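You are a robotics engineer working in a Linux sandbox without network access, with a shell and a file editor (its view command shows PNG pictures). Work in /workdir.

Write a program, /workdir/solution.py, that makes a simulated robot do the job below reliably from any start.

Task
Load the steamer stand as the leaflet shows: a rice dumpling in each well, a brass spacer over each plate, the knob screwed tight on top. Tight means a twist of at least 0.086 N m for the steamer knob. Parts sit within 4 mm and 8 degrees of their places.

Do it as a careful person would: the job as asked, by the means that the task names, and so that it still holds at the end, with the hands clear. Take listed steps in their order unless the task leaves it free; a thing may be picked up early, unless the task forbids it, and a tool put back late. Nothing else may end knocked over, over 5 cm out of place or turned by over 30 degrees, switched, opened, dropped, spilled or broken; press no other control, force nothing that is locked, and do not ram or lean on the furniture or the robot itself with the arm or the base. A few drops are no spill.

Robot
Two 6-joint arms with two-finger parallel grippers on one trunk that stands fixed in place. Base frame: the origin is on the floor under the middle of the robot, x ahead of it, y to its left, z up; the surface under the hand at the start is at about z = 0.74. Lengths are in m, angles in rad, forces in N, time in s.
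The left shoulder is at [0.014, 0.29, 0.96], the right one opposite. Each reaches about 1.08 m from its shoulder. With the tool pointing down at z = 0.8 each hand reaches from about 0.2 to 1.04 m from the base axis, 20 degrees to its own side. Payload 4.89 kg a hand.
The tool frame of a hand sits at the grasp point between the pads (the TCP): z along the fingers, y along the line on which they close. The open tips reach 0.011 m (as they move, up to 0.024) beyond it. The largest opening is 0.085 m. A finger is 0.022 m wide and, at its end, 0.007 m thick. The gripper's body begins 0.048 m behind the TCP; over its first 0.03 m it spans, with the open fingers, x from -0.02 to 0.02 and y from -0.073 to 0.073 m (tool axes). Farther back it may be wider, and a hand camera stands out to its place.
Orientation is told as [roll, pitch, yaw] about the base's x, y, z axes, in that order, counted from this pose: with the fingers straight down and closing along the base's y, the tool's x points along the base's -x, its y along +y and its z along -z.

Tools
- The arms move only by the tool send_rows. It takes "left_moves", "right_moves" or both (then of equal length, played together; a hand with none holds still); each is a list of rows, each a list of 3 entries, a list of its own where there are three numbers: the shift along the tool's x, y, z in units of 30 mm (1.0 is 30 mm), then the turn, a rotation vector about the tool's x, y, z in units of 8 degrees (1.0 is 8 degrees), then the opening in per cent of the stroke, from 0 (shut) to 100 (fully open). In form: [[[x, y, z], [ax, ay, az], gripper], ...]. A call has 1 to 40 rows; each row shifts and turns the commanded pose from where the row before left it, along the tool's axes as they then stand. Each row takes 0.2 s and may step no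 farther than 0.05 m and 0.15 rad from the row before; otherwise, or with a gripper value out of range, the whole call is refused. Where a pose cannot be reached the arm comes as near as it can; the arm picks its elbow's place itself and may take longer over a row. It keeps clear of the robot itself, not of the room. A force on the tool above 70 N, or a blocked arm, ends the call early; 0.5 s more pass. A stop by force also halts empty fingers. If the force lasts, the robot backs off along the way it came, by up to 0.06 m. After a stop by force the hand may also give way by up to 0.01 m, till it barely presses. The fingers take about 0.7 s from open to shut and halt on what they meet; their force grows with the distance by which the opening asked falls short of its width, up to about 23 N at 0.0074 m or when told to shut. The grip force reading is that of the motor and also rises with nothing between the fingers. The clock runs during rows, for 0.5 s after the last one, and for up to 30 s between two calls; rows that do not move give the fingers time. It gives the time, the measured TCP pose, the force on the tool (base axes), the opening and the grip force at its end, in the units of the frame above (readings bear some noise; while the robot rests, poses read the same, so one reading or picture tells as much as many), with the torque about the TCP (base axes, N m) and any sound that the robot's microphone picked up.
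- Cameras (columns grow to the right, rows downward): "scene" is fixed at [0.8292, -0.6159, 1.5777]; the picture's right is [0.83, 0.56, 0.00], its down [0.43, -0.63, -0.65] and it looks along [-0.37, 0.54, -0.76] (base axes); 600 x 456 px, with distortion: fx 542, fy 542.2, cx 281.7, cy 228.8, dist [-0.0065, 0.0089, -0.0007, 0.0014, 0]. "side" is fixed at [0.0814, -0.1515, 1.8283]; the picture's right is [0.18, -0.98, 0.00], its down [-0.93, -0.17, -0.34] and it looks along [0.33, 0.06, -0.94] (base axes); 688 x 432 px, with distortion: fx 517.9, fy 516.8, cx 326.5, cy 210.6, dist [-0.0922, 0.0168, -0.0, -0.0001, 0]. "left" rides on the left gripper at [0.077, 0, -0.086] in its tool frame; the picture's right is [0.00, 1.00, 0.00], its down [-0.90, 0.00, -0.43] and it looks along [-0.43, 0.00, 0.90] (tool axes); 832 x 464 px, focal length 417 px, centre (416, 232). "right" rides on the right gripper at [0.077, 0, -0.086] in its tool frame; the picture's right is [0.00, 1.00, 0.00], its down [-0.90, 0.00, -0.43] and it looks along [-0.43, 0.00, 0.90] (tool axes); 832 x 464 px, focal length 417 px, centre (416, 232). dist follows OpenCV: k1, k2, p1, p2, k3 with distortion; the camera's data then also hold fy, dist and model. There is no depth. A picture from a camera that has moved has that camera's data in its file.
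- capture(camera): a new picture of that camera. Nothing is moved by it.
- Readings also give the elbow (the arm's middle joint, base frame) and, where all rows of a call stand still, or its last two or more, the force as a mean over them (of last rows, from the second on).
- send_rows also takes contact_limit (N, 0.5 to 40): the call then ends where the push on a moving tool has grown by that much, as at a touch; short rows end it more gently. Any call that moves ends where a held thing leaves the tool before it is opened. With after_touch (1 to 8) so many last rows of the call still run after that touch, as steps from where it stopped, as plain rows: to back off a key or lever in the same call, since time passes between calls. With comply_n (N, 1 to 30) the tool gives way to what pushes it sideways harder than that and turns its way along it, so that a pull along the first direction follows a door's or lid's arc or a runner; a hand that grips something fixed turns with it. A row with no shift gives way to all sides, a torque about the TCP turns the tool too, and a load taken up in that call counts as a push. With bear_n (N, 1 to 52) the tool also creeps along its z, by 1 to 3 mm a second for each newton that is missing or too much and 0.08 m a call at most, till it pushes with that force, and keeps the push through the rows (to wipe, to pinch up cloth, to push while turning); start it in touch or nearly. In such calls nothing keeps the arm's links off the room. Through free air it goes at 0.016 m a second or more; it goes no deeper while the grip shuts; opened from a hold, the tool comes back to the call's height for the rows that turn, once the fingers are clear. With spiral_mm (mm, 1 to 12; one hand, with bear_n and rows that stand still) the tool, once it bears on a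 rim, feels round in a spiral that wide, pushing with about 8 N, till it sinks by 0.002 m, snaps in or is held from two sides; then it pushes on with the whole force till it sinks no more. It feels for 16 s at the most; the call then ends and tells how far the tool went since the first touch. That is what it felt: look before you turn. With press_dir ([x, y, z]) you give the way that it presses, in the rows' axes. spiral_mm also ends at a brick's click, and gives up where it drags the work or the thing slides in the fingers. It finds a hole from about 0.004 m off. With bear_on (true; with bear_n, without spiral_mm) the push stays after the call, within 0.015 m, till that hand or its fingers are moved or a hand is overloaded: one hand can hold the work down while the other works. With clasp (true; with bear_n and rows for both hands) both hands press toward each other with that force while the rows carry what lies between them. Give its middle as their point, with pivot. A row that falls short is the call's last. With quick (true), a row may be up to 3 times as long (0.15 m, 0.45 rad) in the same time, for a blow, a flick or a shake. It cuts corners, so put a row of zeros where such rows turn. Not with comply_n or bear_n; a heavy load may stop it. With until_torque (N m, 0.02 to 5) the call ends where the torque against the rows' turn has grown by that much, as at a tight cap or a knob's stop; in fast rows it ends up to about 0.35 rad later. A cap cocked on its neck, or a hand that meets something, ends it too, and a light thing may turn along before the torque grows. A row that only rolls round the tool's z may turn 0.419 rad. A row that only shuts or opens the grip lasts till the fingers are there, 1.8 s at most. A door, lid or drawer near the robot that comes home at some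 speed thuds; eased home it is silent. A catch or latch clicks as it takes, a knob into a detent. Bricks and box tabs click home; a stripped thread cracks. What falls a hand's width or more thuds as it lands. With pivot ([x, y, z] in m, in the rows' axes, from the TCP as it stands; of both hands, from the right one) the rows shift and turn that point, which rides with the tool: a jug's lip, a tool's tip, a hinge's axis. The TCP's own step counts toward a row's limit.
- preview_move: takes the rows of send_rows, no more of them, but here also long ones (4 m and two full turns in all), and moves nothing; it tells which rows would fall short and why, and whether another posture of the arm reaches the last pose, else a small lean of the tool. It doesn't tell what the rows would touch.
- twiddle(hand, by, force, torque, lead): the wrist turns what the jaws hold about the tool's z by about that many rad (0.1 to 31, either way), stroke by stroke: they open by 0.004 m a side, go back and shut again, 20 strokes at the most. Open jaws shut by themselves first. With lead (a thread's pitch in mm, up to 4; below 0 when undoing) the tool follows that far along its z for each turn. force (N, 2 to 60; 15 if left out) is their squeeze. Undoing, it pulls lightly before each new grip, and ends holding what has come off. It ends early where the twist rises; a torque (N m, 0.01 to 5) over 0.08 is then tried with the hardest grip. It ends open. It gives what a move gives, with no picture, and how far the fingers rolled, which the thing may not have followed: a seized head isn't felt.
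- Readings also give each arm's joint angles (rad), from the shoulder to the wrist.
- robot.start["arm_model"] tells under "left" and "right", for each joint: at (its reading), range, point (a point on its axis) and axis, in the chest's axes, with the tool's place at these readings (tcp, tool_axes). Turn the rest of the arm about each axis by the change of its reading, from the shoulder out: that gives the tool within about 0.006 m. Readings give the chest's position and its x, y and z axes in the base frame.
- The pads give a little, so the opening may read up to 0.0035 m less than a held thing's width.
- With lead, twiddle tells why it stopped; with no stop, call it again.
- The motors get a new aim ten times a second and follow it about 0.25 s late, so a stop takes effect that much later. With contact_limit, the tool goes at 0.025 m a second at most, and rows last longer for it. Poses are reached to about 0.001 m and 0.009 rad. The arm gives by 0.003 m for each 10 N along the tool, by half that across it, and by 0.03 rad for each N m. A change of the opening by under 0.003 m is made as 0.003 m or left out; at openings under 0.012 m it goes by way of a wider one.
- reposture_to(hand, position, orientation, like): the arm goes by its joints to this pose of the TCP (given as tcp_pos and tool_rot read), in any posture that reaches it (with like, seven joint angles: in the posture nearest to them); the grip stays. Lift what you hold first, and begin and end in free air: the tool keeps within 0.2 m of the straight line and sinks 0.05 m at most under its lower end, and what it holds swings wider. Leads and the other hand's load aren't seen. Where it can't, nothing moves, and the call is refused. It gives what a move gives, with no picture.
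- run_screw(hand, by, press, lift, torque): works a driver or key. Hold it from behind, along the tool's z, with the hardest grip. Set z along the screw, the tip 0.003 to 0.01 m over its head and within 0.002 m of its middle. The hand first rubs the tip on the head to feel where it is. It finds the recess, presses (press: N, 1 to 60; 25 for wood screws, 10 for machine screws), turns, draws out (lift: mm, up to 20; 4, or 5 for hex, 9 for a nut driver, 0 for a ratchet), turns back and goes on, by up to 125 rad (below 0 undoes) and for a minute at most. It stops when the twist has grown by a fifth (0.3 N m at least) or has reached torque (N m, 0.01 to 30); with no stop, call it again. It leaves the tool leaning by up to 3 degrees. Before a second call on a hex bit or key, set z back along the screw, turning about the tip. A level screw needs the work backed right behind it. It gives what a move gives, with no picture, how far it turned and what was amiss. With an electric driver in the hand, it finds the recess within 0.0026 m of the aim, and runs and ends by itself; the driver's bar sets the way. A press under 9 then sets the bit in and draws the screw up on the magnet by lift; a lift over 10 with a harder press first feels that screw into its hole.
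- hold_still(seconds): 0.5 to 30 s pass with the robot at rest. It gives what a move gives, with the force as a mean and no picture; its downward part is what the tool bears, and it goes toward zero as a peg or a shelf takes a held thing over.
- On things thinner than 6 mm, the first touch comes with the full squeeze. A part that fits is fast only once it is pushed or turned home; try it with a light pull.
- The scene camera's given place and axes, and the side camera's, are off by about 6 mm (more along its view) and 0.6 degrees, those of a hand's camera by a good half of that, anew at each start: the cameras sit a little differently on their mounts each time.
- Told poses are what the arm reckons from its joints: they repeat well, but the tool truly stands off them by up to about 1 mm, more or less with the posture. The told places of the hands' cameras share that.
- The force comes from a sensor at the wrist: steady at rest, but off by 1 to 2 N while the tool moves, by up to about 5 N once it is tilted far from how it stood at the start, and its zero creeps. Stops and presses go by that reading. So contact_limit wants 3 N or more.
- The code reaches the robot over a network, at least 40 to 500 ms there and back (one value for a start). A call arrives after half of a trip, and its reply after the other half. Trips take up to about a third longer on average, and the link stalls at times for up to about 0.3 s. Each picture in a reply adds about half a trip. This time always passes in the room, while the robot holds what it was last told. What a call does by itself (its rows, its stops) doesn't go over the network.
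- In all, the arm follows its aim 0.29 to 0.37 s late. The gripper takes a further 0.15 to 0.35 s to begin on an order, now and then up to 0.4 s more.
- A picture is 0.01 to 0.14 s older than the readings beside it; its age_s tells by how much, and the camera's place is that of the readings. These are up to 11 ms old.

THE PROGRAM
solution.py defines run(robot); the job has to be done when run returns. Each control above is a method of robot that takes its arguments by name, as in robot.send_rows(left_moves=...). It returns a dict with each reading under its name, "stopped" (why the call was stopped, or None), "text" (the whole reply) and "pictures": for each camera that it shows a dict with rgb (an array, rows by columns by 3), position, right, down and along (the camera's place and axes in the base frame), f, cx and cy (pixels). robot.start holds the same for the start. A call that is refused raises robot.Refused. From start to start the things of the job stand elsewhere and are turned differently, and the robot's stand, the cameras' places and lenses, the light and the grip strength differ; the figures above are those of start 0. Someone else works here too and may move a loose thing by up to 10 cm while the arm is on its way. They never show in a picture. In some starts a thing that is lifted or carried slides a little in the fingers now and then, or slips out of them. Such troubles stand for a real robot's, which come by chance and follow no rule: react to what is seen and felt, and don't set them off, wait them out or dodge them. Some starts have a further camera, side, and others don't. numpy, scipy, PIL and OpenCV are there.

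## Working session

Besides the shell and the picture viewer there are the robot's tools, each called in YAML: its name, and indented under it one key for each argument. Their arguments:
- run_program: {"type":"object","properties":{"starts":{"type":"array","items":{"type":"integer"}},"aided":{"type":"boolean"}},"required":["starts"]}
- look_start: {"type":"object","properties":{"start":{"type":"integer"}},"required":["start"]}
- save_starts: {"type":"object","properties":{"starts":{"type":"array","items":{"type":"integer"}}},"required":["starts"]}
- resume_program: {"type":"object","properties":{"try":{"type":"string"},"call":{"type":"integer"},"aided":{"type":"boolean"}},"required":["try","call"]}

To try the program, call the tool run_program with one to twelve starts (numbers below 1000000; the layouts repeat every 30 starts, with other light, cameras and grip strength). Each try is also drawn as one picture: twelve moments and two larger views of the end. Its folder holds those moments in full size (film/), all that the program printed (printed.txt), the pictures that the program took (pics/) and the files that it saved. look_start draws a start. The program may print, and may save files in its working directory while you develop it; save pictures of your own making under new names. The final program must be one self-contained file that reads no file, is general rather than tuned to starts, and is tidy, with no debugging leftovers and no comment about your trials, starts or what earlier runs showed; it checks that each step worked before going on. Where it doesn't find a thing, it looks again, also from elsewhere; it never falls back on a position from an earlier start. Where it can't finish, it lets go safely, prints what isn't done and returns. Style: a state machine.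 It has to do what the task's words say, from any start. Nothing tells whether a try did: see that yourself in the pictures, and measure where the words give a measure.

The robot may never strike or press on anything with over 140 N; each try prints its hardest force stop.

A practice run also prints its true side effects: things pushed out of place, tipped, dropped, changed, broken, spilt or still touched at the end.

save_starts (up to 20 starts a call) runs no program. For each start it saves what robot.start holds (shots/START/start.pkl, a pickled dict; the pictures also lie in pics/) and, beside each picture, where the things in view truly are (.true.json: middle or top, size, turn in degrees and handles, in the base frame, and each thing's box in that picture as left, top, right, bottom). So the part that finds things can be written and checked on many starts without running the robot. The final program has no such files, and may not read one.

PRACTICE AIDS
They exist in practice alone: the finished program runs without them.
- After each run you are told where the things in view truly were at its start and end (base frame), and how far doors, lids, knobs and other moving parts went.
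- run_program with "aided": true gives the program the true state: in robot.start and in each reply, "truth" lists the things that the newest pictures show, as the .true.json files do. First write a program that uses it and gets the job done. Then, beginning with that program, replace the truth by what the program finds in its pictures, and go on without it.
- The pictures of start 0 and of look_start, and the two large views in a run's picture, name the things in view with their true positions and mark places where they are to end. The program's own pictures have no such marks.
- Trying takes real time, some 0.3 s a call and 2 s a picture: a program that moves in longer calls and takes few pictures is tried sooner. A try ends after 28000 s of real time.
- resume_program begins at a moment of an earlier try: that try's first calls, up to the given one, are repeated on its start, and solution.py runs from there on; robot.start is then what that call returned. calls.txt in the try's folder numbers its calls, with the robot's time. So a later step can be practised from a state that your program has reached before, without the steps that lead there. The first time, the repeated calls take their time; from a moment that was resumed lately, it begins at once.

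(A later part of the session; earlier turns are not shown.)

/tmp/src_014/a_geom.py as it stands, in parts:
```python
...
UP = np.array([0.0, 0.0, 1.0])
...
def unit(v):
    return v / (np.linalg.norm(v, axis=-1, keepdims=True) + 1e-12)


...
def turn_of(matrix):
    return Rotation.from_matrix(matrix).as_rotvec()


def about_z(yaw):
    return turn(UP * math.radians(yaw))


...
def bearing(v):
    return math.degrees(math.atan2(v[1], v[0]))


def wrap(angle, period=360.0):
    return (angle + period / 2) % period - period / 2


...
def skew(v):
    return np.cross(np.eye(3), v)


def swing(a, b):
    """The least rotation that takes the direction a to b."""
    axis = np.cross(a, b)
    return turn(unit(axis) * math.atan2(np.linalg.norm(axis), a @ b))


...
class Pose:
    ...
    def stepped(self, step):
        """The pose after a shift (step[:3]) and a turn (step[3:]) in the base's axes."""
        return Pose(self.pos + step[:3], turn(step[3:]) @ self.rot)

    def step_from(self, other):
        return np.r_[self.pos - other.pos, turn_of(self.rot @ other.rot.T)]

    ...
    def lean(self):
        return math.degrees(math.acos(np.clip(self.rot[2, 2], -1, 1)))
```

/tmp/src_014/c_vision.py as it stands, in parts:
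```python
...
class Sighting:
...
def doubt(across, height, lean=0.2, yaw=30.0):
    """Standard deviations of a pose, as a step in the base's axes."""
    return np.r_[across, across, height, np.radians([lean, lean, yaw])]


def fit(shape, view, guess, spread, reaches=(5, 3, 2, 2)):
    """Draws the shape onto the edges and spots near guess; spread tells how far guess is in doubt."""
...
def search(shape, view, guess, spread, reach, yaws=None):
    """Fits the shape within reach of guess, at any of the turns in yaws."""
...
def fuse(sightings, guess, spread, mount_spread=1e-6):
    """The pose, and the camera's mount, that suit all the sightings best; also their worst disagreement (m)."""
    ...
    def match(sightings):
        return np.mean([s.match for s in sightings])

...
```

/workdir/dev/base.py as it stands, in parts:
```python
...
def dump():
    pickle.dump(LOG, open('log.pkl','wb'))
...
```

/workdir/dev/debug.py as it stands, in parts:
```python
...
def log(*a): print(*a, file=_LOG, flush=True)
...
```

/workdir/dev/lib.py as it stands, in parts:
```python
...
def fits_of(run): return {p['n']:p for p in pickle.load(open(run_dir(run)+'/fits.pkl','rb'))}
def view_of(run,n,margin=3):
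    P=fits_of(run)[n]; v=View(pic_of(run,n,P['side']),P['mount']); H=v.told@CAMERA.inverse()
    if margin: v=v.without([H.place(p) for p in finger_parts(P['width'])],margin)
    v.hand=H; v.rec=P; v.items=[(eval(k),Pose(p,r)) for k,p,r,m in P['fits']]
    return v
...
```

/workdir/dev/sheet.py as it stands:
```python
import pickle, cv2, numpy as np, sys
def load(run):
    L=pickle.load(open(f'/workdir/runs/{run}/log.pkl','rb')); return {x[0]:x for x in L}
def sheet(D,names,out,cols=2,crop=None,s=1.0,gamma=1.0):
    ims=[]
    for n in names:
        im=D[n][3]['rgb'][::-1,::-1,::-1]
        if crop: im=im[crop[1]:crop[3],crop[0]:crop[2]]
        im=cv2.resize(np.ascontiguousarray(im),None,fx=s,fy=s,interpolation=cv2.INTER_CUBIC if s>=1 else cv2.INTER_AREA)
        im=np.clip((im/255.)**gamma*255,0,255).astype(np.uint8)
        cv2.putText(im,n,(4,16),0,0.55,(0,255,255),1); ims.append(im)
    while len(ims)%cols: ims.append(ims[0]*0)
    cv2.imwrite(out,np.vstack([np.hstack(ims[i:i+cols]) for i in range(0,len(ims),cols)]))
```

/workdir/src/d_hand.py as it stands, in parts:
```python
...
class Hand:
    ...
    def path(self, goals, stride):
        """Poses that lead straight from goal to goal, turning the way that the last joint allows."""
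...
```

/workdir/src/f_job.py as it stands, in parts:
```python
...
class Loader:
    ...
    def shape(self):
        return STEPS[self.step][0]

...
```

```bash
cd /workdir; for r in 034_start17 034_start12 034_start15; do echo == $r; awk '/^aim \[plate of tier 3/{p=1} /^find_part \[dumpling of tier 3/{p=0} p' runs/$r/log.txt | grep -v "look\|preview\|fit plate m=0.[0-9]* sh=1.00 sp=[0-9] " | cut -c1-175 | sed "s/{'stopped.*TOUCH.*/TOUCH/" | grep -v "^    #[0-9]* t=.* Fz=[-0-9.]* $" | head -42; done
```

```text
== 034_start17
aim [plate of tier 3] t=486.0 call=344 cpu=53
      held [20.4  0.1 34.4] moved [-0.5  0.4 -0.4] [-0.1 -0.1 -3. ] err=[ 0.3 -0.8  1.5] tilt=0 dyaw=-0.1
      held [20.5 -0.1 34.4] moved [-0.1 -0.2 -0. ] [-0.2  0.  -0.3] err=[ 0.6 -1.   1.7] tilt=0 dyaw=-0.7
      fit plate m=0.64 sh=0.12 sp=3 p=[428.2  97.3 799.7] lean=0.3 err=[ 1.1 -0.8  1.7] tilt=0 dyaw=-0.6 no
      fit plate m=0.92 sh=0.12 sp=4 p=[428.4  97.7 799.4] lean=0.1 err=[ 1.4 -0.3  1.4] tilt=0 dyaw=-0.6 no
      held [20.4 -0.1 34.4] moved [ 0.1  0.1 -0. ] [-0.1 -0.1 -0.2] err=[ 0.8 -0.4  1.6] tilt=0 dyaw=-1.0
      fit plate m=0.56 sh=0.40 sp=3 p=[428.   97.5 799.3] lean=0.5 err=[ 0.9 -0.6  1.3] tilt=0 dyaw=-0.6 no
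follow_stand [plate of tier 3] t=490.8 call=350 cpu=55
seek_stack [plate of tier 3] t=490.8 call=350 cpu=55
      detect plate 0.82@0.428,0.098
      fit plate m=0.84 sh=1.00 sp=18 p=[427.7  98.5 796.8] lean=0.2 err=[ 0.7  0.4 -1.2] tilt=0 dyaw=-0.5 OK
      fit rod m=0.75 sh=1.00 sp=0 p=[427.2  98.4 897.6] lean=0.0  OK
      top [427.6  98.5 797.4] yaw=41.5 err=[ 0.6  0.4 -0.6] tilt=0 dyaw=-0.5
      fit dumpling m=0.83 sh=1.00 sp=0 p=[460.  126.3 799.9] lean=0.0 err=[ 1.   0.3 -0.6] tilt=0 OK
      fit dumpling m=0.88 sh=1.00 sp=0 p=[387.1 111.5 799.7] lean=0.0 err=[ 0.1  0.5 -0.8] tilt=0 OK
      fit dumpling m=0.95 sh=1.00 sp=0 p=[436.8  56.  799.7] lean=0.0 err=[ 0.9 -0.  -0.8] tilt=0 OK
aim [plate of tier 3] t=507.4 call=359 cpu=57
      held [20.5  0.  34.4] moved [-0.   0.1  0. ] [ 0.3 -0.1  0.6] err=[ 0.4 -1.3  1.3] tilt=0 dyaw=0.4
      fit plate m=0.56 sh=1.00 sp=10 p=[401.6  98.  925.5] lean=0.2 err=[ 0.6 -1.   1.5] tilt=0 dyaw=-0.4 OK
      held [20.5 -0.2 34.3] moved [-0.1 -0.3  0.1] [-0.2  0.  -0.7] err=[ 0.6 -1.   1.5] tilt=0 dyaw=-0.4
      fit plate m=0.95 sh=0.10 sp=3 p=[428.3  97.1 799.5] lean=0.3 err=[ 1.3 -1.   1.5] tilt=0 dyaw=-0.6 no
      fit plate m=0.87 sh=0.12 sp=3 p=[428.2  97.4 799.9] lean=0.0 err=[ 1.3 -0.6  1.9] tilt=0 dyaw=-0.6 no
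      held [20.5 -0.1 34.4] moved [ 0.1  0.1 -0.1] [-0.1 -0.1 -0.1] err=[ 0.7 -1.   1.3] tilt=0 dyaw=-0.5
      fit plate m=0.60 sh=0.36 sp=2 p=[428.2  97.5 798.8] lean=0.4 err=[ 1.1 -0.6  0.8] tilt=0 dyaw=-0.6 no
      top [428.2  97.4 798.6] yaw=41.4 err=[ 1.1 -0.6  0.6] tilt=0 dyaw=-0.6
thread [plate of tier 3] t=516.0 call=366 cpu=58
    #369 t=521.0 l [423.8  97.3 938. ] w=22.4 g=34.2 Fz=0.2 contact_limit=4 TOUCH
    #370 t=545.7 l [422.8  98.2 884.4] w=22.4 g=33.3 Fz=4.2 bear_n=4 spiral_mm=4 {'the left tool went since the first touch': [-0.0005, 0.0004, -0.0002]}
    #371 t=546.7 l [422.7  98.2 884.4] w=22.4 g=34.1 Fz=1.7 contact_limit=5 TOUCH
check_rod [plate of tier 3] t=549.5 call=374 cpu=58
      fit plate m=0.60 sh=1.00 sp=18 p=[428.1  97.9 846. ] lean=0.2 err=[ 1.1 -1.1  2. ] tilt=0 dyaw=-0.3 OK
      top [428.3  97.9 845.7] yaw=100.7 err=[ 1.3 -1.1  1.7] tilt=0 dyaw=-0.3
== 034_start12
aim [plate of tier 3] t=499.3 call=341 cpu=52
      held [19.4  0.  33.2] moved [-0.9  0.1  0.7] [-0.1  0.3 -0.6] err=[0.5 1.3 1.1] tilt=0 dyaw=-0.4
      held [19.5  0.  33.1] moved [-0.1 -0.   0. ] [-0.1  0.1  0.1] err=[-0.4  1.4  1.9] tilt=0 dyaw=-0.7
      fit plate m=0.97 sh=0.17 sp=5 p=[484.1  57.2 798.9] lean=0.4 err=[1.2 2.1 0.9] tilt=0 dyaw=-0.5 OK
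      fit plate m=0.85 sh=0.17 sp=0 p=[484.2  57.6 799. ] lean=0.4 err=[1.3 2.5 1. ] tilt=0 dyaw=-0.6 OK
      held [19.4 -0.1 33.2] moved [ 0.2 -0.  -0. ] [ 0.  -0.1 -0.1] err=[0.  1.7 1.1] tilt=0 dyaw=-0.8
      fit plate m=0.60 sh=0.35 sp=9 p=[483.2  56.9 798.8] lean=0.3 err=[0.2 1.8 0.8] tilt=0 dyaw=-0.8 OK
      top [483.8  57.2 798.9] yaw=151.3 err=[0.9 2.1 0.9] tilt=0 dyaw=-0.7
thread [plate of tier 3] t=505.4 call=347 cpu=55
    #350 t=511.4 l [479.2  53.4 935.1] w=23.1 g=28.5 Fz=-1.3 contact_limit=4 TOUCH
    #351 t=536.2 l [480.3  53.5 881.2] w=22.4 g=28.5 Fz=3.7 bear_n=4 spiral_mm=4 {'the left tool went since the first touch': [0.0007, 0.0002, -0.0014]}
    #352 t=537.4 l [480.3  53.4 881.2] w=22.1 g=28.6 Fz=1.4 contact_limit=5 TOUCH
check_rod [plate of tier 3] t=540.6 call=355 cpu=55
plan [plate of tier 3] t=540.6 call=356 cpu=55
      grasp p=[482.4  60.3 884.1] yaw=-30 twist=-5 well=None seat_yaw=-149 gap=7.4
pick [plate of tier 3] t=540.6 call=358 cpu=55
      fit plate m=0.79 sh=0.80 sp=11 p=[487.1  57.4 844.8] lean=0.1 err=[1.1 1.4 0.8] tilt=0 dyaw=-0.1 OK
    #362 t=547.9 l [481.2  59.6 883.3] w=41.5 g=0.0 Fz=1.1 contact_limit=3.5 
carry [plate of tier 3] t=550.0 call=363 cpu=55
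aim [plate of tier 3] t=552.2 call=364 cpu=55
      fit plate m=0.66 sh=1.00 sp=11 p=[470.2  75.1 925. ] lean=0.3 err=[1.1 1.1 1. ] tilt=0 dyaw=-0.1 OK
      held [19.4  0.6 34.7] moved [ 0.6  0.2 -0.6] [-0.2 -0.  -0.1] err=[1.1 1.1 1. ] tilt=0 dyaw=-0.1
      fit plate m=0.61 sh=1.00 sp=13 p=[463.2  66.5 924.4] lean=0.1 err=[1.2 1.5 0.4] tilt=0 dyaw=-0.4 OK
      held [19.4  0.5 34.7] moved [-0.1 -0.1  0. ] [-0.   0.  -0.1] err=[1.2 1.5 0.4] tilt=0 dyaw=-0.4
      fit plate m=0.85 sh=0.17 sp=5 p=[486.8  57.6 798.6] lean=0.2 err=[0.8 1.6 0.6] tilt=0 dyaw=-0.1 OK
      fit plate m=0.91 sh=0.17 sp=6 p=[487.   57.9 798.7] lean=0.5 err=[1.  1.8 0.7] tilt=0 dyaw=0.1 OK
      fit plate m=0.61 sh=1.00 sp=13 p=[463.4 -33.2 923.3] lean=0.1 err=[1.4 1.8 0.3] tilt=0 dyaw=-0.6 OK
      held [19.4  0.6 34.7] moved [ 0.   0.1 -0. ] [-0.   0.  -0.2] err=[1.4 1.8 0.3] tilt=0 dyaw=-0.6
      fit plate m=0.70 sh=0.36 sp=2 p=[487.7  58.1 798.5] lean=0.3 err=[1.7 2.  0.5] tilt=0 dyaw=0.4 no
follow_stand [plate of tier 3] t=557.5 call=370 cpu=57
seek_stack [plate of tier 3] t=557.5 call=370 cpu=57
      detect plate 0.84@0.484,0.056
      fit plate m=0.88 sh=1.00 sp=18 p=[484.3  55.8 798.9] lean=0.6 err=[-1.7 -0.4  0.9] tilt=0 dyaw=-0.0 OK
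      fit rod m=0.79 sh=1.00 sp=0 p=[483.8  55.  900.2] lean=0.0  OK
      top [484.4  55.7 798.4] yaw=35.0 err=[-1.7 -0.4  0.4] tilt=0 dyaw=-0.0
      fit dumpling m=1.00 sh=1.00 sp=0 p=[519.8  79.7 801.2] lean=0.0 err=[-0.2 -0.3  0.7] tilt=0 OK
      fit dumpling m=1.00 sh=1.00 sp=0 p=[446.1  73.4 800.9] lean=0.0 err=[-0.9  0.4  0.4] tilt=0 OK
      fit dumpling m=1.00 sh=1.00 sp=0 p=[488.9  13.1 800.5] lean=0.0 err=[-1.1 -0.9  0. ] tilt=0 OK
aim [plate of tier 3] t=574.5 call=379 cpu=59
      fit plate m=0.70 sh=1.00 sp=10 p=[468.8  72.8 924.4] lean=0.1 err=[0.8 0.8 0.4] tilt=0 dyaw=-0.3 OK
      held [19.4  0.6 34.8] moved [ 0.1 -0.  -0.1] [ 0.  -0.   0.1] err=[0.8 0.8 0.4] tilt=0 dyaw=-0.3
      fit plate m=0.66 sh=1.00 sp=12 p=[462.1  63.6 925.4] lean=0.3 err=[1.1 1.6 0.4] tilt=0 dyaw=-0.3 OK
== 034_start15
aim [plate of tier 3] t=504.8 call=341 cpu=56
      held [18.9  0.1 34.3] moved [ 0.4 -0.  -0.1] [-0.  -0.3 -0.3] err=[ 0.9 -0.3  0.6] tilt=0 dyaw=0.2
      fit plate m=0.66 sh=1.00 sp=10 p=[399.   93.2 924.7] lean=0.4 err=[ 1.  -0.7  0.7] tilt=0 dyaw=-0.8 OK
      held [18.9  0.1 34.4] moved [ 0.1 -0.  -0. ] [-0.   0.  -0.3] err=[ 1.  -0.7  0.7] tilt=0 dyaw=-0.8
      fit plate m=0.88 sh=0.25 sp=5 p=[415.9  75.1 798.9] lean=0.2 err=[0.9 0.1 0.9] tilt=0 dyaw=-0.5 OK
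      fit plate m=0.88 sh=0.26 sp=5 p=[415.7  74.9 798.9] lean=0.2 err=[ 0.7 -0.1  0.9] tilt=0 dyaw=-0.4 OK
      top [415.8  75.  798.8] yaw=148.6 err=[0.8 0.  0.8] tilt=0 dyaw=-0.4
thread [plate of tier 3] t=507.4 call=344 cpu=57
    #347 t=512.4 l [411.1  79.1 925.1] w=23.1 g=42.6 Fz=-0.4 contact_limit=4 
    #348 t=515.3 l [411.8  79.4 883.2] w=22.5 g=42.8 Fz=0.5 contact_limit=5 TOUCH
check_rod [plate of tier 3] t=518.3 call=351 cpu=57
      fit plate m=0.69 sh=1.00 sp=18 p=[414.6  75.5 844.8] lean=0.3 err=[ 0.5 -0.5  0.8] tilt=0 dyaw=0.0 OK
plan [plate of tier 3] t=518.3 call=352 cpu=58
      grasp p=[410.3  78.  883.8] yaw=-30 twist=-2 well=None seat_yaw=-152 gap=9.3
pick [plate of tier 3] t=518.3 call=354 cpu=58
      fit plate m=0.81 sh=0.81 sp=12 p=[414.7  75.5 844.6] lean=0.2 err=[ 0.7 -0.5  0.6] tilt=0 dyaw=0.1 OK
    #358 t=524.2 l [410.1  78.7 883.7] w=42.4 g=0.1 Fz=0.7 contact_limit=3.5 
carry [plate of tier 3] t=526.5 call=359 cpu=58
aim [plate of tier 3] t=528.7 call=360 cpu=58
      fit plate m=0.56 sh=1.00 sp=13 p=[401.4  94.7 925.7] lean=0.6 err=[ 0.5 -0.3  0.7] tilt=1 dyaw=-0.2 OK
      held [20.2  0.5 34. ] moved [ 0.2  0.5 -0. ] [-0.2  0.3 -0.5] err=[ 0.5 -0.4  0.7] tilt=1 dyaw=-0.2
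      fit plate m=0.62 sh=1.00 sp=12 p=[392.7  85.2 924.4] lean=0.1 err=[ 0.7 -0.7  0.4] tilt=0 dyaw=-0.1 OK
      held [20.2  0.2 34. ] moved [-0.  -0.2 -0.1] [ 0.  -0.1  0.2] err=[ 0.7 -0.7  0.4] tilt=0 dyaw=-0.1
      fit plate m=0.87 sh=0.23 sp=5 p=[415.8  74.9 798.8] lean=0.1 err=[ 0.9 -0.1  0.8] tilt=0 dyaw=-0.6 OK
      fit plate m=0.96 sh=0.23 sp=4 p=[415.6  75.  798.8] lean=0.2 err=[0.6 0.1 0.8] tilt=0 dyaw=-0.6 OK
      top [415.8  74.9 798.7] yaw=148.4 err=[ 0.8 -0.1  0.7] tilt=0 dyaw=-0.6
thread [plate of tier 3] t=531.3 call=363 cpu=59
    #366 t=536.2 l [410.8  76.9 936.4] w=23.5 g=43.0 Fz=-0.3 contact_limit=4 TOUCH
    #367 t=560.9 l [410.1  75.5 882.1] w=23.5 g=42.7 Fz=5.2 bear_n=4 spiral_mm=4 {'the left tool went since the first touch': [-0.0008, -0.0015, -0.0016]}
    #368 t=562.1 l [410.2  75.5 882.1] w=23.5 g=43.0 Fz=1.3 contact_limit=5 TOUCH
check_rod [plate of tier 3] t=565.2 call=371 cpu=59
      fit plate m=0.74 sh=1.00 sp=18 p=[414.9  73.4 844.7] lean=0.3 err=[ 0.8 -0.7  0.7] tilt=0 dyaw=-0.1 OK
      top [414.9  73.3 844.6] yaw=-149.1 err=[ 0.9 -0.7  0.6] tilt=0 dyaw=-0.1
```

```bash
cd /workdir; grep -h "mount \[" runs/02[5-9]*/log.txt runs/03*/log.txt | tr -s ' ' | tr '\n' ';' | sed 's/mount//g'; cat > /tmp/a.py <<'E'
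exec(open('/workdir/dev/lib.py').read())
r='034_start8'
S=[]
for n in (55,58,61,64,67):
    v=view_of(r,n,16); sh,p=v.items[0]
    s=fit(sh,v,p,doubt(0.01,0.006,3)); S.append(s); print(n,s.pose.pos*1000,np.degrees(turn_of(swing(UP,s.pose.rot[:,2]))),s.pose.yaw, s.spots, v.camera.pos*1000, np.degrees(np.arccos(-v.camera.rot[2,2])))
g=Pose(S[0].pose.pos,about_z(90.5))
for drop in (None,0,1,2,3,4):
    P,m,w=fuse([s for i,s in enumerate(S) if i!=drop],g,doubt(0.01,0.01,0.3),np.repeat([0.004,0.008],3)); print(drop,P.pos*1000,P.yaw,P.lean,m*1000,w*1000)
E
python3 /tmp/a.py
```

```text
  [ 2.1 -1.9 -2.1 -2.6 0. 2. ];  [ 4.7 -4.4 -4.4 -0.4 -1.6 6.4];  [-2.6 -0.9 1.6 1.4 3.7 5.3];  [ 3.1 -1.9 0.4 3.1 -4.8 3.8];  [ 2.8 1.9 5.5 -0.7 -8.7 3.4];  [ 0.4 5.3 -7.8 -1. -1.3 5.6];  [ 0.4 -1.8 -4.8 5.3 0.2 8.4];  [-0.6 1.8 4.5 0.8 -1. 3.3];  [-0.6 1.7 3.7 0.4 3.9 -8.7];  [-1.1 0.9 0.3 1.2 -1.1 -1.5];  [ 0.9 0.3 0.5 2.4 -2.3 5.8];  [ 2.3 -1.8 -1.9 -3. -0.8 2.1];  [ 3.5 -3.5 -4.8 2.6 2. 1.5];  [-0.9 1.2 4.5 2.5 4.5 6.9];  [-1.6 1.3 -5.7 3.8 0.8 -4.3];  [-1.1 2.5 2.9 2.8 -0.6 4.8];  [-2.6 0.4 -5.2 8.3 2.3 5.7];  [-2.5 -0.9 1.8 1.4 3.5 6.7];  [ 3.4 -2.2 1.9 4.5 -5.9 5.2];  [ 2.5 1.8 5.3 -0.9 -7.8 2.6];  [ 0.2 3. -1.7 2.2 -3.6 -0.2];  [-3. 0.8 -1.8 -3.8 -1.8 2.4];  [ 0.2 1.5 -2. 4.1 -7.3 -0.6];  [ 2.1 -2. -1.5 -2.4 -0.3 -0.2];  [ 4. -3.8 -6. -0.5 0.8 2.7];  [-0.4 1.8 5.2 1.7 -1.2 3.8];  [ 2. 1.7 3.5 0.4 -3.8 6.1];  [1.4 0.3 1.3 1.2 5.4 5.7];  [ 2.7 1.7 6.9 8.1 -8.2 -1.1];  [2.7 1. 1.3 3.6 7. 7.6];  [ 0.4 -2.2 2.7 -2.8 3.6 3.5];  [-0.3 -0.4 -1.7 2.8 -3.2 0.2];  [ 3. 1.9 -6.9 0.4 -3.5 -0.5];  [-0.6 2.3 -1.9 0.6 -2.5 2. ];  [ 1.7 3.9 1.1 6.5 -3. 3.5];  [ 0.4 2.8 -5.6 -3.3 -5. 3.5];  [ 0.8 0.2 -7.1 0.1 3.1 5. ];  [-0.7 1. 2.5 6.5 4.7 3.7];  [-0.2 0.1 1.7 -1.3 3.6 4.2];  [-1.3 3.9 2.9 8. 1.9 0.3];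  [ 6. -0.1 8.1 -4. 4.3 -4.3];  [ 2.3 1.3 3.6 0.4 -4.1 -0.8];  [-1.2 3.5 3.1 -7.3 1.1 0.1];  [-2.6 -4. -1.1 0.8 -4.9 -0.3];  [-0.2 -0.5 -1.5 2.5 -3.4 0.2];  [ 2.5 2.4 -1.7 0.2 -6.4 27.5];55 [382.33 141.66 750.49] [0.77 0.01 0.  ] 90.50395183911567 18 [ 363.2  122.  1069.4] 5.396309516682256
58 [384.19 142.49 749.94] [ 0.33 -0.63  0.  ] 90.21154762757024 18 [ 444.9   -4.8 1040.9] 30.25436421095908
61 [384.84 143.82 750.51] [ 0.52 -0.03  0.  ] 90.38761986215734 18 [ 460.8  133.2 1059.4] 15.568370000821757
64 [382.81 142.36 750.13] [-0.4  -0.45  0.  ] 90.14954966538987 17 [ 167.6    2.2 1016.6] 45.45995382149787
67 [381.48 143.58 750.34] [-0.09 -0.04  0.  ] 90.40842445277023 18 [ 226.2  189.3 1040.4] 30.569676926151047
None [383.09 143.34 752.72] 88.79386620217085 0.42139725991671223 [ 2.48  2.43 -1.67  0.26 -6.4  27.58] 0.42362312463745316
0 [382.96 143.4  753.21] 89.65087738523484 0.2804906533201996 [ 0.17  2.6  -1.95 -0.22  0.9  13.76] 0.3374196285279628
1 [383.12 143.36 752.4 ] 88.8356134636793 0.4299996904814226 [ 2.44  2.71 -1.31  1.53 -6.3  27.57] 0.3766893574111528
2 [383.14 143.4  752.85] 88.7630302347694 0.40000653679235254 [ 2.82  2.48 -1.75 -0.   -7.34 27.89] 0.3540558219874011
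3 [383.1  143.39 752.42] 88.77750962105262 0.42982919264161895 [ 2.53  2.54 -1.44  0.89 -6.73 27.76] 0.28901324693523495
4 [383.09 143.15 752.91] 88.78256312159931 0.43939185348837123 [ 2.61  2.18 -2.01 -0.28 -6.51 27.47] 0.3815010913224603
```

```bash
cd /workdir; cat > /tmp/b.py <<'E'
import re,glob
for r in sorted(glob.glob('/workdir/runs/026*')+glob.glob('/workdir/runs/03[24]*')):
    L=open(r+'/log.txt').read().split('\n'); st=''; seq=[]
    for l in L:
        m=re.match(r'(\w+) \[(.*?)\]',l)
        if m: st=(m[1],m[2])
        m=re.match(r'\s+top .* yaw=([-0-9.]+)',l)
        if m and (('tier 3' in st[1] and not (st[1].startswith('plate') and st[0]!='check_rod')) or st[1]=='knob'): seq.append((st,float(m[1])))
    J=[l for l in L if l.startswith('JUDGE')]
    if not seq or not J: continue
    y0=seq[0][1]; w=lambda a:(a+60)%120-60
    last={}
    for s,y in seq: last[(s[0][:5] if s[1][:4] in('knob','spac') else '',s[1][:4])]=w(y-y0)
    T=[re.search(r'T=([-0-9.]+)',l)[1] for l in L if 'bear_on' in l]
    print(r.split('/')[-1],' '.join(f'{k[1]}.{k[0]}={v:.1f}' for k,v in last.items()),re.search(r'plates (.*?) dump',J[0])[1].replace('(0.766, 0, 0), ',''),T)
E
python3 /tmp/b.py; grep -A14 "^spin_knob" runs/034_start17/log.txt | cut -c1-220
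```

```text
026_start1 dump.=-0.1 spac.aim=0.1 spac.check=-0.4 knob.aim=-0.1 knob.check=-1.5 [(0.812, 0, 0), (0.858, 0, 0)] []
026_start10 dump.=0.2 spac.aim=0.4 spac.check=0.3 knob.aim=0.2 knob.check=-1.5 [(0.812, 1, 0), (0.858, 1, 0)] []
026_start13 dump.=0.4 spac.aim=0.5 spac.check=0.5 knob.aim=0.4 knob.check=-4.0 [(0.812, 0, 0), (0.858, 1, 0)] []
026_start2 dump.=-0.1 spac.aim=0.0 spac.check=0.1 knob.aim=0.0 knob.check=-1.4 [(0.812, 0, 0), (0.858, 0, 0)] []
026_start4 dump.=0.1 spac.aim=0.2 spac.check=2.8 knob.aim=2.6 knob.check=0.3 [(0.812, -1, 0), (0.858, -1, 0)] []
032_start0 plat.=0.0 dump.=0.1 spac.aim=0.2 spac.check=0.0 knob.aim=0.3 knob.check=-0.7 [(0.812, 0, 0), (0.858, 0, 0)] ['-0.02', '0.07', '0.09', '0.09', '0.11', '0.11', '0.13', '0.16']
032_start29 plat.=0.0 dump.=-0.5 [(0.812, -2, 0), (0.858, -4, 0)] []
032_start6 plat.=0.0 dump.=0.0 spac.check=0.4 spac.stray=0.0 spac.aim=0.1 knob.check=-0.8 knob.stray=0.0 knob.aim=0.1 [(0.812, 0, 0), (0.858, 0, 0)] ['0.0', '0.12', '0.1', '0.14', '0.13', '0.17']
032_start7 plat.=0.0 dump.=0.1 spac.aim=0.2 spac.check=0.1 knob.aim=0.1 knob.check=0.0 [(0.812, 0, 0), (0.858, -2, 0)] ['-0.01', '0.13', '0.12', '0.16']
032_start9 plat.=0.0 dump.=0.0 spac.check=0.0 spac.stray=-0.1 [(0.812, 1, 0), (0.858, 0, 0)] []
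034_start12 plat.=0.0 dump.=0.1 spac.aim=0.3 spac.check=0.3 knob.aim=0.2 knob.check=-3.5 [(0.812, 0, 0), (0.858, 0, 0)] ['0.0', '0.11', '0.12', '0.14', '0.15', '0.17']
034_start14 plat.=0.0 dump.=0.2 spac.aim=0.6 spac.check=1.3 knob.aim=1.7 knob.check=-2.6 [(0.812, -1, 0), (0.858, -1, 0)] ['0.0', '0.08', '0.12', '0.12', '0.13', '0.14', '0.17']
034_start15 plat.=0.0 dump.=0.0 spac.aim=0.2 spac.check=0.2 knob.aim=0.2 knob.check=6.3 [(0.812, 1, 0), (0.858, -1, 0)] ['-0.02', '0.18']
034_start16 plat.=0.0 dump.=-3.2 spac.aim=-3.2 spac.check=-3.4 knob.aim=-3.2 knob.check=-5.1 [(0.812, 1, 0), (0.858, -3, 0)] ['0.03', '0.18']
034_start17 plat.=0.0 dump.=0.0 spac.aim=0.0 spac.check=0.2 knob.aim=0.1 knob.check=-3.4 [(0.812, -1, 0), (0.858, -6, 0)] ['0.01', '0.08', '0.07', '0.11', '0.1', '0.1', '0.13', '0.11', '0.17']
034_start8 plat.=0.0 dump.=-1.2 spac.aim=-1.1 spac.check=-1.1 knob.aim=-1.3 knob.check=-3.5 [(0.812, 0, 0), (0.858, -3, 0)] ['0.03', '0.17', '0.19']
spin_knob [knob] t=717.0 call=505 cpu=77
    #506 t=758.5 r [428.1  98.5 933.5] w=43.5 g=0.0 Fz=-0.5 hand=right by=10 force=15 torque=0.09 lead=1.0 {'fingers rolled': 10.001, 'strokes': 5}
    #507 t=802.1 r [428.2  99.7 933.5] w=42.4 g=0.0 Fz=-0.8 hand=right by=10 force=15 torque=0.09 lead=1.0 {'fingers rolled': 10.001, 'strokes': 5}
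    #508 t=846.3 r [427.6 100.4 933. ] w=42.4 g=0.1 Fz=-0.5 hand=right by=10 force=15 torque=0.09 lead=1.0 {'fingers rolled': 10.001, 'strokes': 4}
    #509 t=890.8 r [427.2 100.6 933.1] w=42.4 g=0.0 Fz=-0.6 hand=right by=10 force=15 torque=0.09 lead=1.0 {'fingers rolled': 10.001, 'strokes': 4}
    #510 t=912.7 r [426.9 100.4 933.3] w=42.4 g=0.0 Fz=-1.0 hand=right by=10 force=15 torque=0.09 lead=1.0 {'stopped': 'the twist at the wrist rose to the torque asked for', 'fingers rolled': 0.157, 'strokes': 2}
tighten [knob] t=912.7 call=510 cpu=78
    #511 still g=0.1 T=0.01 
    #512 still g=0.1 T=0.0 
    #513 still g=0.1 T=0.01 
    #514 t=917.2 r [426.8 100.4 933.4] w=28.8 g=33.6 Fz=-1.1 
    #515 t=918.9 r [426.9 100.5 933.4] w=28.8 g=33.5 Fz=10.2 T=0.01 bear_n=12 bear_on=True 
    #516 t=920.0 r [426.9 100.6 933.4] w=28.8 g=33.9 Fz=12.5 T=0.08 bear_n=12 bear_on=True 
    #517 t=921.1 r [426.9 100.6 933.4] w=28.8 g=33.9 Fz=12.4 T=0.07 bear_n=12 bear_on=True 
    #518 t=922.2 r [426.9 100.7 933.3] w=28.8 g=34.2 Fz=12.5 T=0.11 bear_n=12 bear_on=True 
```

```bash
cd /workdir; cat > /tmp/b.py <<'E'
import re,glob,sys
for r in sys.argv[1:]:
    L=open('/workdir/runs/'+r+'/log.txt').read().split('\n'); st=''; seq=[]
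    for l in L:
        m=re.match(r'(\w+) \[(.*?)\]',l)
        if m: st=m[1][:7]+'.'+m[2][:2]+m[2][-1]
        m=re.match(r'\s+top \[ *([-0-9.]+) +([-0-9.]+).* yaw=([-0-9.]+).*dyaw=([-0-9.]+)',l)
        if m:
            t=(st,round((float(m[3])-float(m[4])-90+30)%60-30),m[1],m[2])
            if not seq or t[1]!=seq[-1][1] or t[0][-3:]!=seq[-1][0][-3:]: seq.append(t)
    print(r,' '.join(f'{a}:{b}({x},{y})' for a,b,x,y in seq))
E
python3 /tmp/b.py 034_start17 034_start16 034_start8 034_start15; grep -A22 "^start_knob" runs/034_start17/log.txt | cut -c1-120 | head -5;  grep -B8 "^start_knob" runs/034_start17/log.txt | cut -c1-150; tail -16 runs/034_start17/log.txt | cut -c1-150
```

```text
034_start17 check_r.pl1:12(428.3,98.) find_pa.du1:12(432.3,103.5) aim.sp1:12(428.5,100.4) aim.pl2:12(428.2,97.4) check_r.pl2:11(428.,97.1) aim.du2:11(428.4,99.) aim.sp2:11(428.3,99.5) check_r.sp2:12(428.4,99.8) seek_st.pl3:12(427.6,98.5) check_r.pl3:11(428.3,97.9) aim.du3:11(428.1,99.8) aim.sp3:11(428.3,100.5) aim.knb:11(428.3,99.8) check_r.knb:7(429.7,103.)
034_start16 check_r.pl1:-2(565.2,89.4) find_pa.du1:-2(563.9,87.2) check_w.du1:-1(565.5,88.5) aim.sp1:-1(566.4,88.6) aim.pl2:-1(564.,89.2) check_r.pl2:0(563.4,88.5) aim.du2:0(564.3,87.5) aim.sp2:0(565.,87.8) aim.pl3:0(562.5,88.1) aim.du3:0(564.3,86.8) check_w.du3:-4(563.9,86.1) aim.sp3:-4(564.9,86.7) aim.knb:-4(564.,86.) check_r.knb:-6(565.2,86.3)
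034_start8 check_r.pl1:0(384.,143.7) find_pa.du1:0(381.3,143.1) aim.sp1:0(381.1,145.6) aim.pl2:0(384.9,145.8) aim.du2:0(382.6,147.4) aim.sp2:0(382.1,147.4) aim.pl3:0(384.8,146.4) aim.du3:0(383.3,145.9) aim.sp3:0(382.,147.7) aim.knb:0(382.8,146.4) check_r.knb:-2(385.3,144.5)
034_start15 check_r.pl1:-2(415.9,76.9) find_pa.du1:-2(413.6,78.9) check_w.du1:-1(415.2,78.7) aim.sp1:-1(414.8,78.5) aim.pl2:-1(415.4,75.7) aim.du2:-1(415.,76.5) aim.sp2:-1(414.5,76.) aim.pl3:-1(415.8,75.) check_r.pl3:1(414.9,73.3) aim.du3:1(414.3,75.) aim.sp3:1(414.3,74.6) aim.knb:1(414.6,74.9) check_r.knb:7(414.4,74.9)
start_knob [knob] t=712.9 call=502 cpu=77
    #503 t=714.4 r [427.3  97.7 949.9] w=29.1 g=33.7 Fz=-0.2 
    #504 t=715.5 r [427.8  98.7 941.1] w=29.1 g=33.9 Fz=-0.2 
    #505 t=717.0 r [427.4  98.4 933.1] w=28.8 g=33.5 Fz=-3.6 contact_limit=4 {'stopped': "stopped in row 5 (right hand):
spin_knob [knob] t=717.0 call=505 cpu=77
    #500 t=709.6 r [ 325.  -189.1  827.6] w=29.1 g=33.8 Fz=-1.0 
    #501 t=712.9 r [427.6  99.  962.1] w=29.1 g=33.6 Fz=-0.3 
aim [knob] t=712.9 call=501 cpu=77
    #502 look right yaw=41
      fit knob m=0.71 sh=1.00 sp=0 p=[428.8 100.  924.9] lean=1.2  OK
      held [-0.2 -0.7 37. ] moved [ 0.5 -0.5 -0.4] [-1.1 -0.1 -0. ] 
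      fit plate m=0.83 sh=0.84 sp=12 p=[428.4  99.9 842.6] lean=0.4 err=[ 1.3  0.9 -1.4] tilt=0 dyaw=-0.2 OK
      top [428.3  99.8 843. ] yaw=100.8 err=[ 1.2  0.9 -1. ] tilt=0 dyaw=-0.2
start_knob [knob] t=712.9 call=502 cpu=77
    #518 t=922.2 r [426.9 100.7 933.3] w=28.8 g=34.2 Fz=12.5 T=0.11 bear_n=12 bear_on=True 
    #519 t=923.2 r [427.  100.8 933.3] w=28.8 g=33.9 Fz=11.6 T=0.1 bear_n=12 bear_on=True 
    #520 t=924.3 r [427.  101.  933.7] w=28.8 g=33.9 Fz=11.9 T=0.1 bear_n=12 bear_on=True 
    #521 t=925.4 r [427.  101.1 933.7] w=28.8 g=34.1 Fz=11.5 T=0.13 bear_n=12 bear_on=True 
    #522 t=926.5 r [427.  101.3 933.6] w=28.8 g=33.7 Fz=11.6 T=0.11 bear_n=12 bear_on=True 
    #523 t=927.6 r [427.1 101.2 933.5] w=28.8 g=33.9 Fz=11.8 T=0.17 bear_n=12 bear_on=True 
    #524 t=928.9 r [427.1 101.3 927.2] w=44.5 g=0.1 Fz=-0.8 
    #525 t=930.2 r [426.9 100.6 967.1] w=44.5 g=0.1 Fz=-1.1 
check_rod [knob] t=930.2 call=525 cpu=78
    #526 look right yaw=48
      fit plate m=0.64 sh=0.97 sp=15 p=[429.8 103.1 842.7] lean=0.2 err=[ 0.8  1.1 -1.3] tilt=0 dyaw=0.3 OK
      top [429.7 103.  843. ] yaw=97.3 err=[ 0.7  1.1 -1. ] tilt=0 dyaw=0.3
      fit knob m=0.81 sh=1.00 sp=0 p=[428.7 102.9 890.4] lean=0.2  OK
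finish [knob] t=930.2 call=526 cpu=78
    #527 t=934.5 r [ 448.2 -561.1 1079.3] w=44.5 g=0.0 Fz=-0.5 
JUDGE plates [(0.766, 0, 0), (0.812, -1, 0), (0.858, -6, 0)] dumplings [(np.float64(0.6), 0), (np.float64(0.9), 0), (np.float64(0.7), 0), (np.float64(
```

```bash
cd /workdir; cat > /tmp/a.py <<'E'
exec(open('/workdir/dev/lib.py').read())
import re
rows=[]
for r in sorted(glob.glob('/workdir/runs/02[56]*')+glob.glob('/workdir/runs/03[24]*')):
    if not os.path.exists(r+'/fits.pkl'): continue
    name=r.split('/')[-1]; F=fits_of(name); txt=open(r+'/log.txt').read(); last=None
    for n,P in sorted(F.items()):
        if P['state'] and P['state'].startswith('aim plate'):
            H=[f for f in P['fits'] if f[0]=='PLATE' and f[1][2]>0.91]
            if not H or (last and n-last<5): last=n; continue
            last=n
            yaw=float(re.search(rf'#{n} look left yaw=(\S+)',txt)[1]); best=max(H,key=lambda f:f[3])
            rows.append((round(wrap(bearing(best[2][:,0])-yaw,30),1),round(P['width']*1000,1)))
rows.sort(); print(len(rows)); print(' '.join(f'{a}:{w}' for a,w in rows))
E
python3 /tmp/a.py; awk '/^find_part \[dumpling of tier 3/{p=1} /^find_part \[spacer of tier 3/{p=0} p' runs/034_start16/log.txt | grep "top \|wells\|^set_\|^check\|contact_limit\|grasp p" | cut -c1-200
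```

```text
80
-12.8:23.1 -12.4:23.9 -11.4:23.5 -10.7:22.4 -10.3:22.4 -9.9:22.5 -9.7:22.3 -9.5:22.4 -9.4:22.5 -9.2:23.5 -8.9:22.5 -8.6:22.4 -8.6:22.4 -8.4:23.8 -7.9:22.1 -7.7:22.1 -7.7:22.1 -7.6:22.1 -7.6:22.1 -7.6:22.1 -7.5:23.6 -7.3:22.1 -7.3:22.2 -7.3:23.5 -7.1:22.1 -7.1:23.5 -7.1:23.8 -6.9:22.1 -6.6:22.1 -6.1:22.5 -6.0:22.4 -5.8:22.4 -5.8:23.8 -5.7:22.4 -5.7:22.4 -5.6:22.3 -5.5:22.4 -5.1:22.3 -5.1:22.4 -4.6:22.4 -4.3:22.3 -3.1:24.0 -0.7:24.1 0.6:21.9 1.5:24.1 2.1:24.0 2.6:23.1 3.0:23.2 3.3:23.6 3.8:24.2 4.5:23.6 5.0:22.3 5.1:23.8 5.3:24.1 5.4:22.4 6.6:22.3 6.7:22.1 7.4:23.7 7.6:23.7 7.7:23.6 8.1:21.9 8.1:23.8 8.5:22.3 8.5:22.5 8.6:22.4 8.7:22.4 9.1:23.6 9.2:22.4 9.6:23.9 9.9:22.4 10.0:22.3 10.1:22.4 10.4:22.4 10.5:23.5 11.6:23.1 11.8:23.1 12.6:23.2 13.0:23.2 13.6:23.9 14.4:23.9
      grasp p=[421.6 -92.  773.6] yaw=30 twist=4 well=0 seat_yaw=39 gap=29.0
    #363 t=524.1 r [423.5 -91.1 773.5] w=47.2 g=0.0 Fz=0.5 contact_limit=3.5 
      top [564.3  86.8 843.4] yaw=-150.0 err=[ 0.4 -0.2 -0.6] tilt=0 dyaw=-0.0
set_dumpling [dumpling of tier 3] t=535.8 call=372 cpu=62
      top [564.4  86.9 843.6] yaw=-150.1 err=[ 0.4 -0.  -0.4] tilt=0 dyaw=-0.1
    #375 t=540.1 r [528.4  67.  879.6] w=35.6 g=0.2 Fz=0.3 contact_limit=3 
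check_wells [dumpling of tier 3] t=542.9 call=377 cpu=62
      top [563.7  86.5 843.3] yaw=-150.1 err=[-0.4 -0.5 -0.7] tilt=0 dyaw=-0.1
      wells {0: array([ 0.5, -0.4,  0.3])} last 0 40
      grasp p=[454.5 -30.9 773.5] yaw=80 twist=49 well=2 seat_yaw=70 gap=7.0
    #389 t=558.5 r [455.2 -29.3 773.6] w=47.2 g=0.1 Fz=0.7 contact_limit=3.5 
      top [563.9  87.1 843.3] yaw=-150.2 err=[-0.2  0.1 -0.7] tilt=0 dyaw=-0.2
set_dumpling [dumpling of tier 3] t=579.1 call=405 cpu=66
      top [564.   87.5 843.3] yaw=-150.3 err=[-0.1  0.4 -0.7] tilt=0 dyaw=-0.3
    #408 t=583.5 r [564.1 130.6 878.6] w=34.7 g=0.9 Fz=0.4 contact_limit=3 
check_wells [dumpling of tier 3] t=586.3 call=410 cpu=66
      top [563.9  86.1 843.4] yaw=-153.8 err=[-0.2 -0.9 -0.6] tilt=0 dyaw=0.2
      wells {0: array([ 0.4, -0.4,  0.4]), 2: array([-0.2,  1. ,  0.1])} last 2 66
      grasp p=[596.  -23.9 776.4] yaw=80 twist=55 well=1 seat_yaw=-14 gap=1.9
    #422 t=602.4 r [596.6 -21.9 776.7] w=47.2 g=0.1 Fz=-0.1 contact_limit=3.5 
      top [564.6  86.2 843.2] yaw=-153.8 err=[ 0.5 -0.8 -0.8] tilt=0 dyaw=0.2
set_dumpling [dumpling of tier 3] t=616.8 call=431 cpu=70
      top [564.8  85.9 843.3] yaw=-153.8 err=[ 0.8 -1.  -0.7] tilt=0 dyaw=0.2
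    #434 t=621.4 r [599.3  63.4 879.6] w=34.0 g=1.7 Fz=0.7 contact_limit=3 
check_wells [dumpling of tier 3] t=624.2 call=436 cpu=71
      top [563.8  86.1 843.3] yaw=-153.8 err=[-0.3 -0.9 -0.7] tilt=0 dyaw=0.2
      wells {0: array([ 0.4, -0.5,  0.1]), 1: array([0., 0., 0.]), 2: array([-0.1,  0.7,  0.1])} last 1 -14
```

```bash
cd /workdir; cat > /tmp/a.py <<'E'
exec(open('/workdir/dev/lib.py').read())
import re
def fuse2(sightings, guess, spread, mount_spread, ln):
    mount = sightings[-1].view.mount
    info = np.diag(1 / np.r_[spread, np.broadcast_to(mount_spread, 6)] ** 2)
    pull, terms = np.zeros(12), []
    for s in sightings:
        ray, axes = s.pose.pos - s.view.camera.pos, s.view.camera.rot
        lever = np.block([[axes, -skew(ray) @ axes], [np.zeros((3, 3)), axes]])
        noise = lever @ np.diag([0.0002 ** 2] * 3 + [0.0008 ** 2] * 3) @ lever.T
        noise[:3, :3] += np.outer(ray, ray) * (0.4 * s.shape.slack / s.shape.radius) ** 2
        noise[3:,3:] += np.diag(np.radians([ln,ln,ln/2])**2)
        soften = np.linalg.inv(np.eye(6) + s.info @ noise)
        rows = np.hstack([np.eye(6), -lever])
        miss = s.pose.step_from(guess) + lever @ (mount - s.view.mount)
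        info += rows.T @ soften @ s.info @ rows
        pull += rows.T @ soften @ (s.info @ miss + s.pull)
        terms.append((rows, miss, ray))
    step = np.linalg.solve(info, pull)
    worst = max(np.linalg.norm(np.cross((rows @ step - miss)[:3], unit(ray))) for rows, miss, ray in terms)
    return guess.stepped(step[:6]), mount + step[6:], worst
if os.path.exists('/tmp/cal.pkl'): C=pickle.load(open('/tmp/cal.pkl','rb'))
else:
  C=[]
  for r in sorted(glob.glob('/workdir/runs/026*')+glob.glob('/workdir/runs/03[24]*')):
    name=r.split('/')[-1]; F=fits_of(name); txt=open(r+'/log.txt').read()
    for side in ('left','right'):
        N=[n for n,P in sorted(F.items()) if P['state'] and P['state'].startswith('calibrate') and P['side']==side and not P['cal']][-5:]
        S=[];T=[]
        for n in N:
            v=view_of(name,n,16); sh,p=v.items[0]; s=fit(sh,v,p,doubt(0.01,0.006,3))
            m=re.search(rf'#{n} look .*\n.*p=\[(.*?)\] lean.*err=\[(.*?)\] tilt=(\d+) dyaw=(\S+)',txt)
            if m: T.append(np.r_[np.array(m[1].split(),float)-np.array(m[2].split(),float),p.yaw-float(m[4]),int(m[3])])
            s.view=types.SimpleNamespace(camera=v.camera,mount=v.mount); s.shape=types.SimpleNamespace(slack=sh.slack,radius=sh.radius); S.append(dict(s.__dict__,pose=(s.pose.pos,s.pose.rot),view=(v.camera.pos,v.camera.rot,v.mount)))
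        if len(S)>=3 and T: C.append((name,side,S,T[-1]))
  pickle.dump(C,open('/tmp/cal.pkl','wb'))
def mk(d):
    d=dict(d); d['pose']=Pose(*d['pose']); d['view']=types.SimpleNamespace(camera=Pose(*d['view'][:2]),mount=d['view'][2]); return types.SimpleNamespace(**d)
for rot,ln in (((8,8,8),0),((8,8,3),0),((8,8,8),0.3),((6,6,4),0.3),((5,5,3),0.3),((5,5,3),0.6)):
    E=[];M=[]
    for name,side,S,T in C:
        if T[4]>2: continue
        S=[mk(d) for d in S]; g=Pose(S[0].pose.pos,about_z(S[0].pose.yaw))
        P,m,w=fuse2(S,g,doubt(0.01,0.01,0.3),np.r_[[0.004]*3,np.array(rot)/1000],ln)
        E.append(np.r_[P.pos*1000-T[:3],wrap(P.yaw-T[3],120),P.lean,w*1000]); M.append(m*1000)
    E=np.array(E);M=np.array(M); print(rot,ln,len(E),'rms',np.sqrt((E**2).mean(0)),'max',np.abs(E).max(0),'M',M.mean(0),M.std(0))
E
python3 /tmp/a.py
```

```text
(8, 8, 8) 0 35 rms [0.79 0.72 0.83 0.45 0.23 0.29] max [1.6  1.46 1.8  1.21 0.5  0.62] M [ 0.63  0.59  0.06  1.29 -0.56  2.47] [2.16 2.08 3.94 3.55 4.11 5.86]
(8, 8, 3) 0 35 rms [0.78 0.72 0.82 0.39 0.23 0.29] max [1.6  1.46 1.71 0.91 0.48 0.61] M [ 0.46  0.6   0.06  1.31 -0.02  1.13] [2.18 2.09 3.94 3.56 4.28 4.05]
(8, 8, 8) 0.3 35 rms [0.78 0.72 0.66 0.35 0.19 0.23] max [1.57 1.45 1.29 0.85 0.3  0.46] M [ 0.46  0.49  0.14  1.06 -0.03  1.36] [1.97 1.95 3.87 3.11 3.56 2.64]
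(6, 6, 4) 0.3 35 rms [0.78 0.72 0.67 0.34 0.18 0.23] max [1.58 1.44 1.3  0.96 0.3  0.46] M [0.38 0.47 0.13 0.99 0.22 0.51] [2.03 1.95 3.87 2.86 3.47 1.13]
(5, 5, 3) 0.3 35 rms [0.78 0.73 0.67 0.35 0.18 0.23] max [1.58 1.44 1.3  0.99 0.3  0.45] M [0.37 0.45 0.13 0.93 0.25 0.32] [2.05 1.95 3.87 2.65 3.27 0.76]
(5, 5, 3) 0.6 35 rms [0.78 0.73 0.66 0.35 0.13 0.23] max [1.57 1.43 1.3  1.   0.19 0.44] M [0.37 0.37 0.12 0.65 0.27 0.12] [1.97 1.9  3.86 1.75 2.44 0.36]
```

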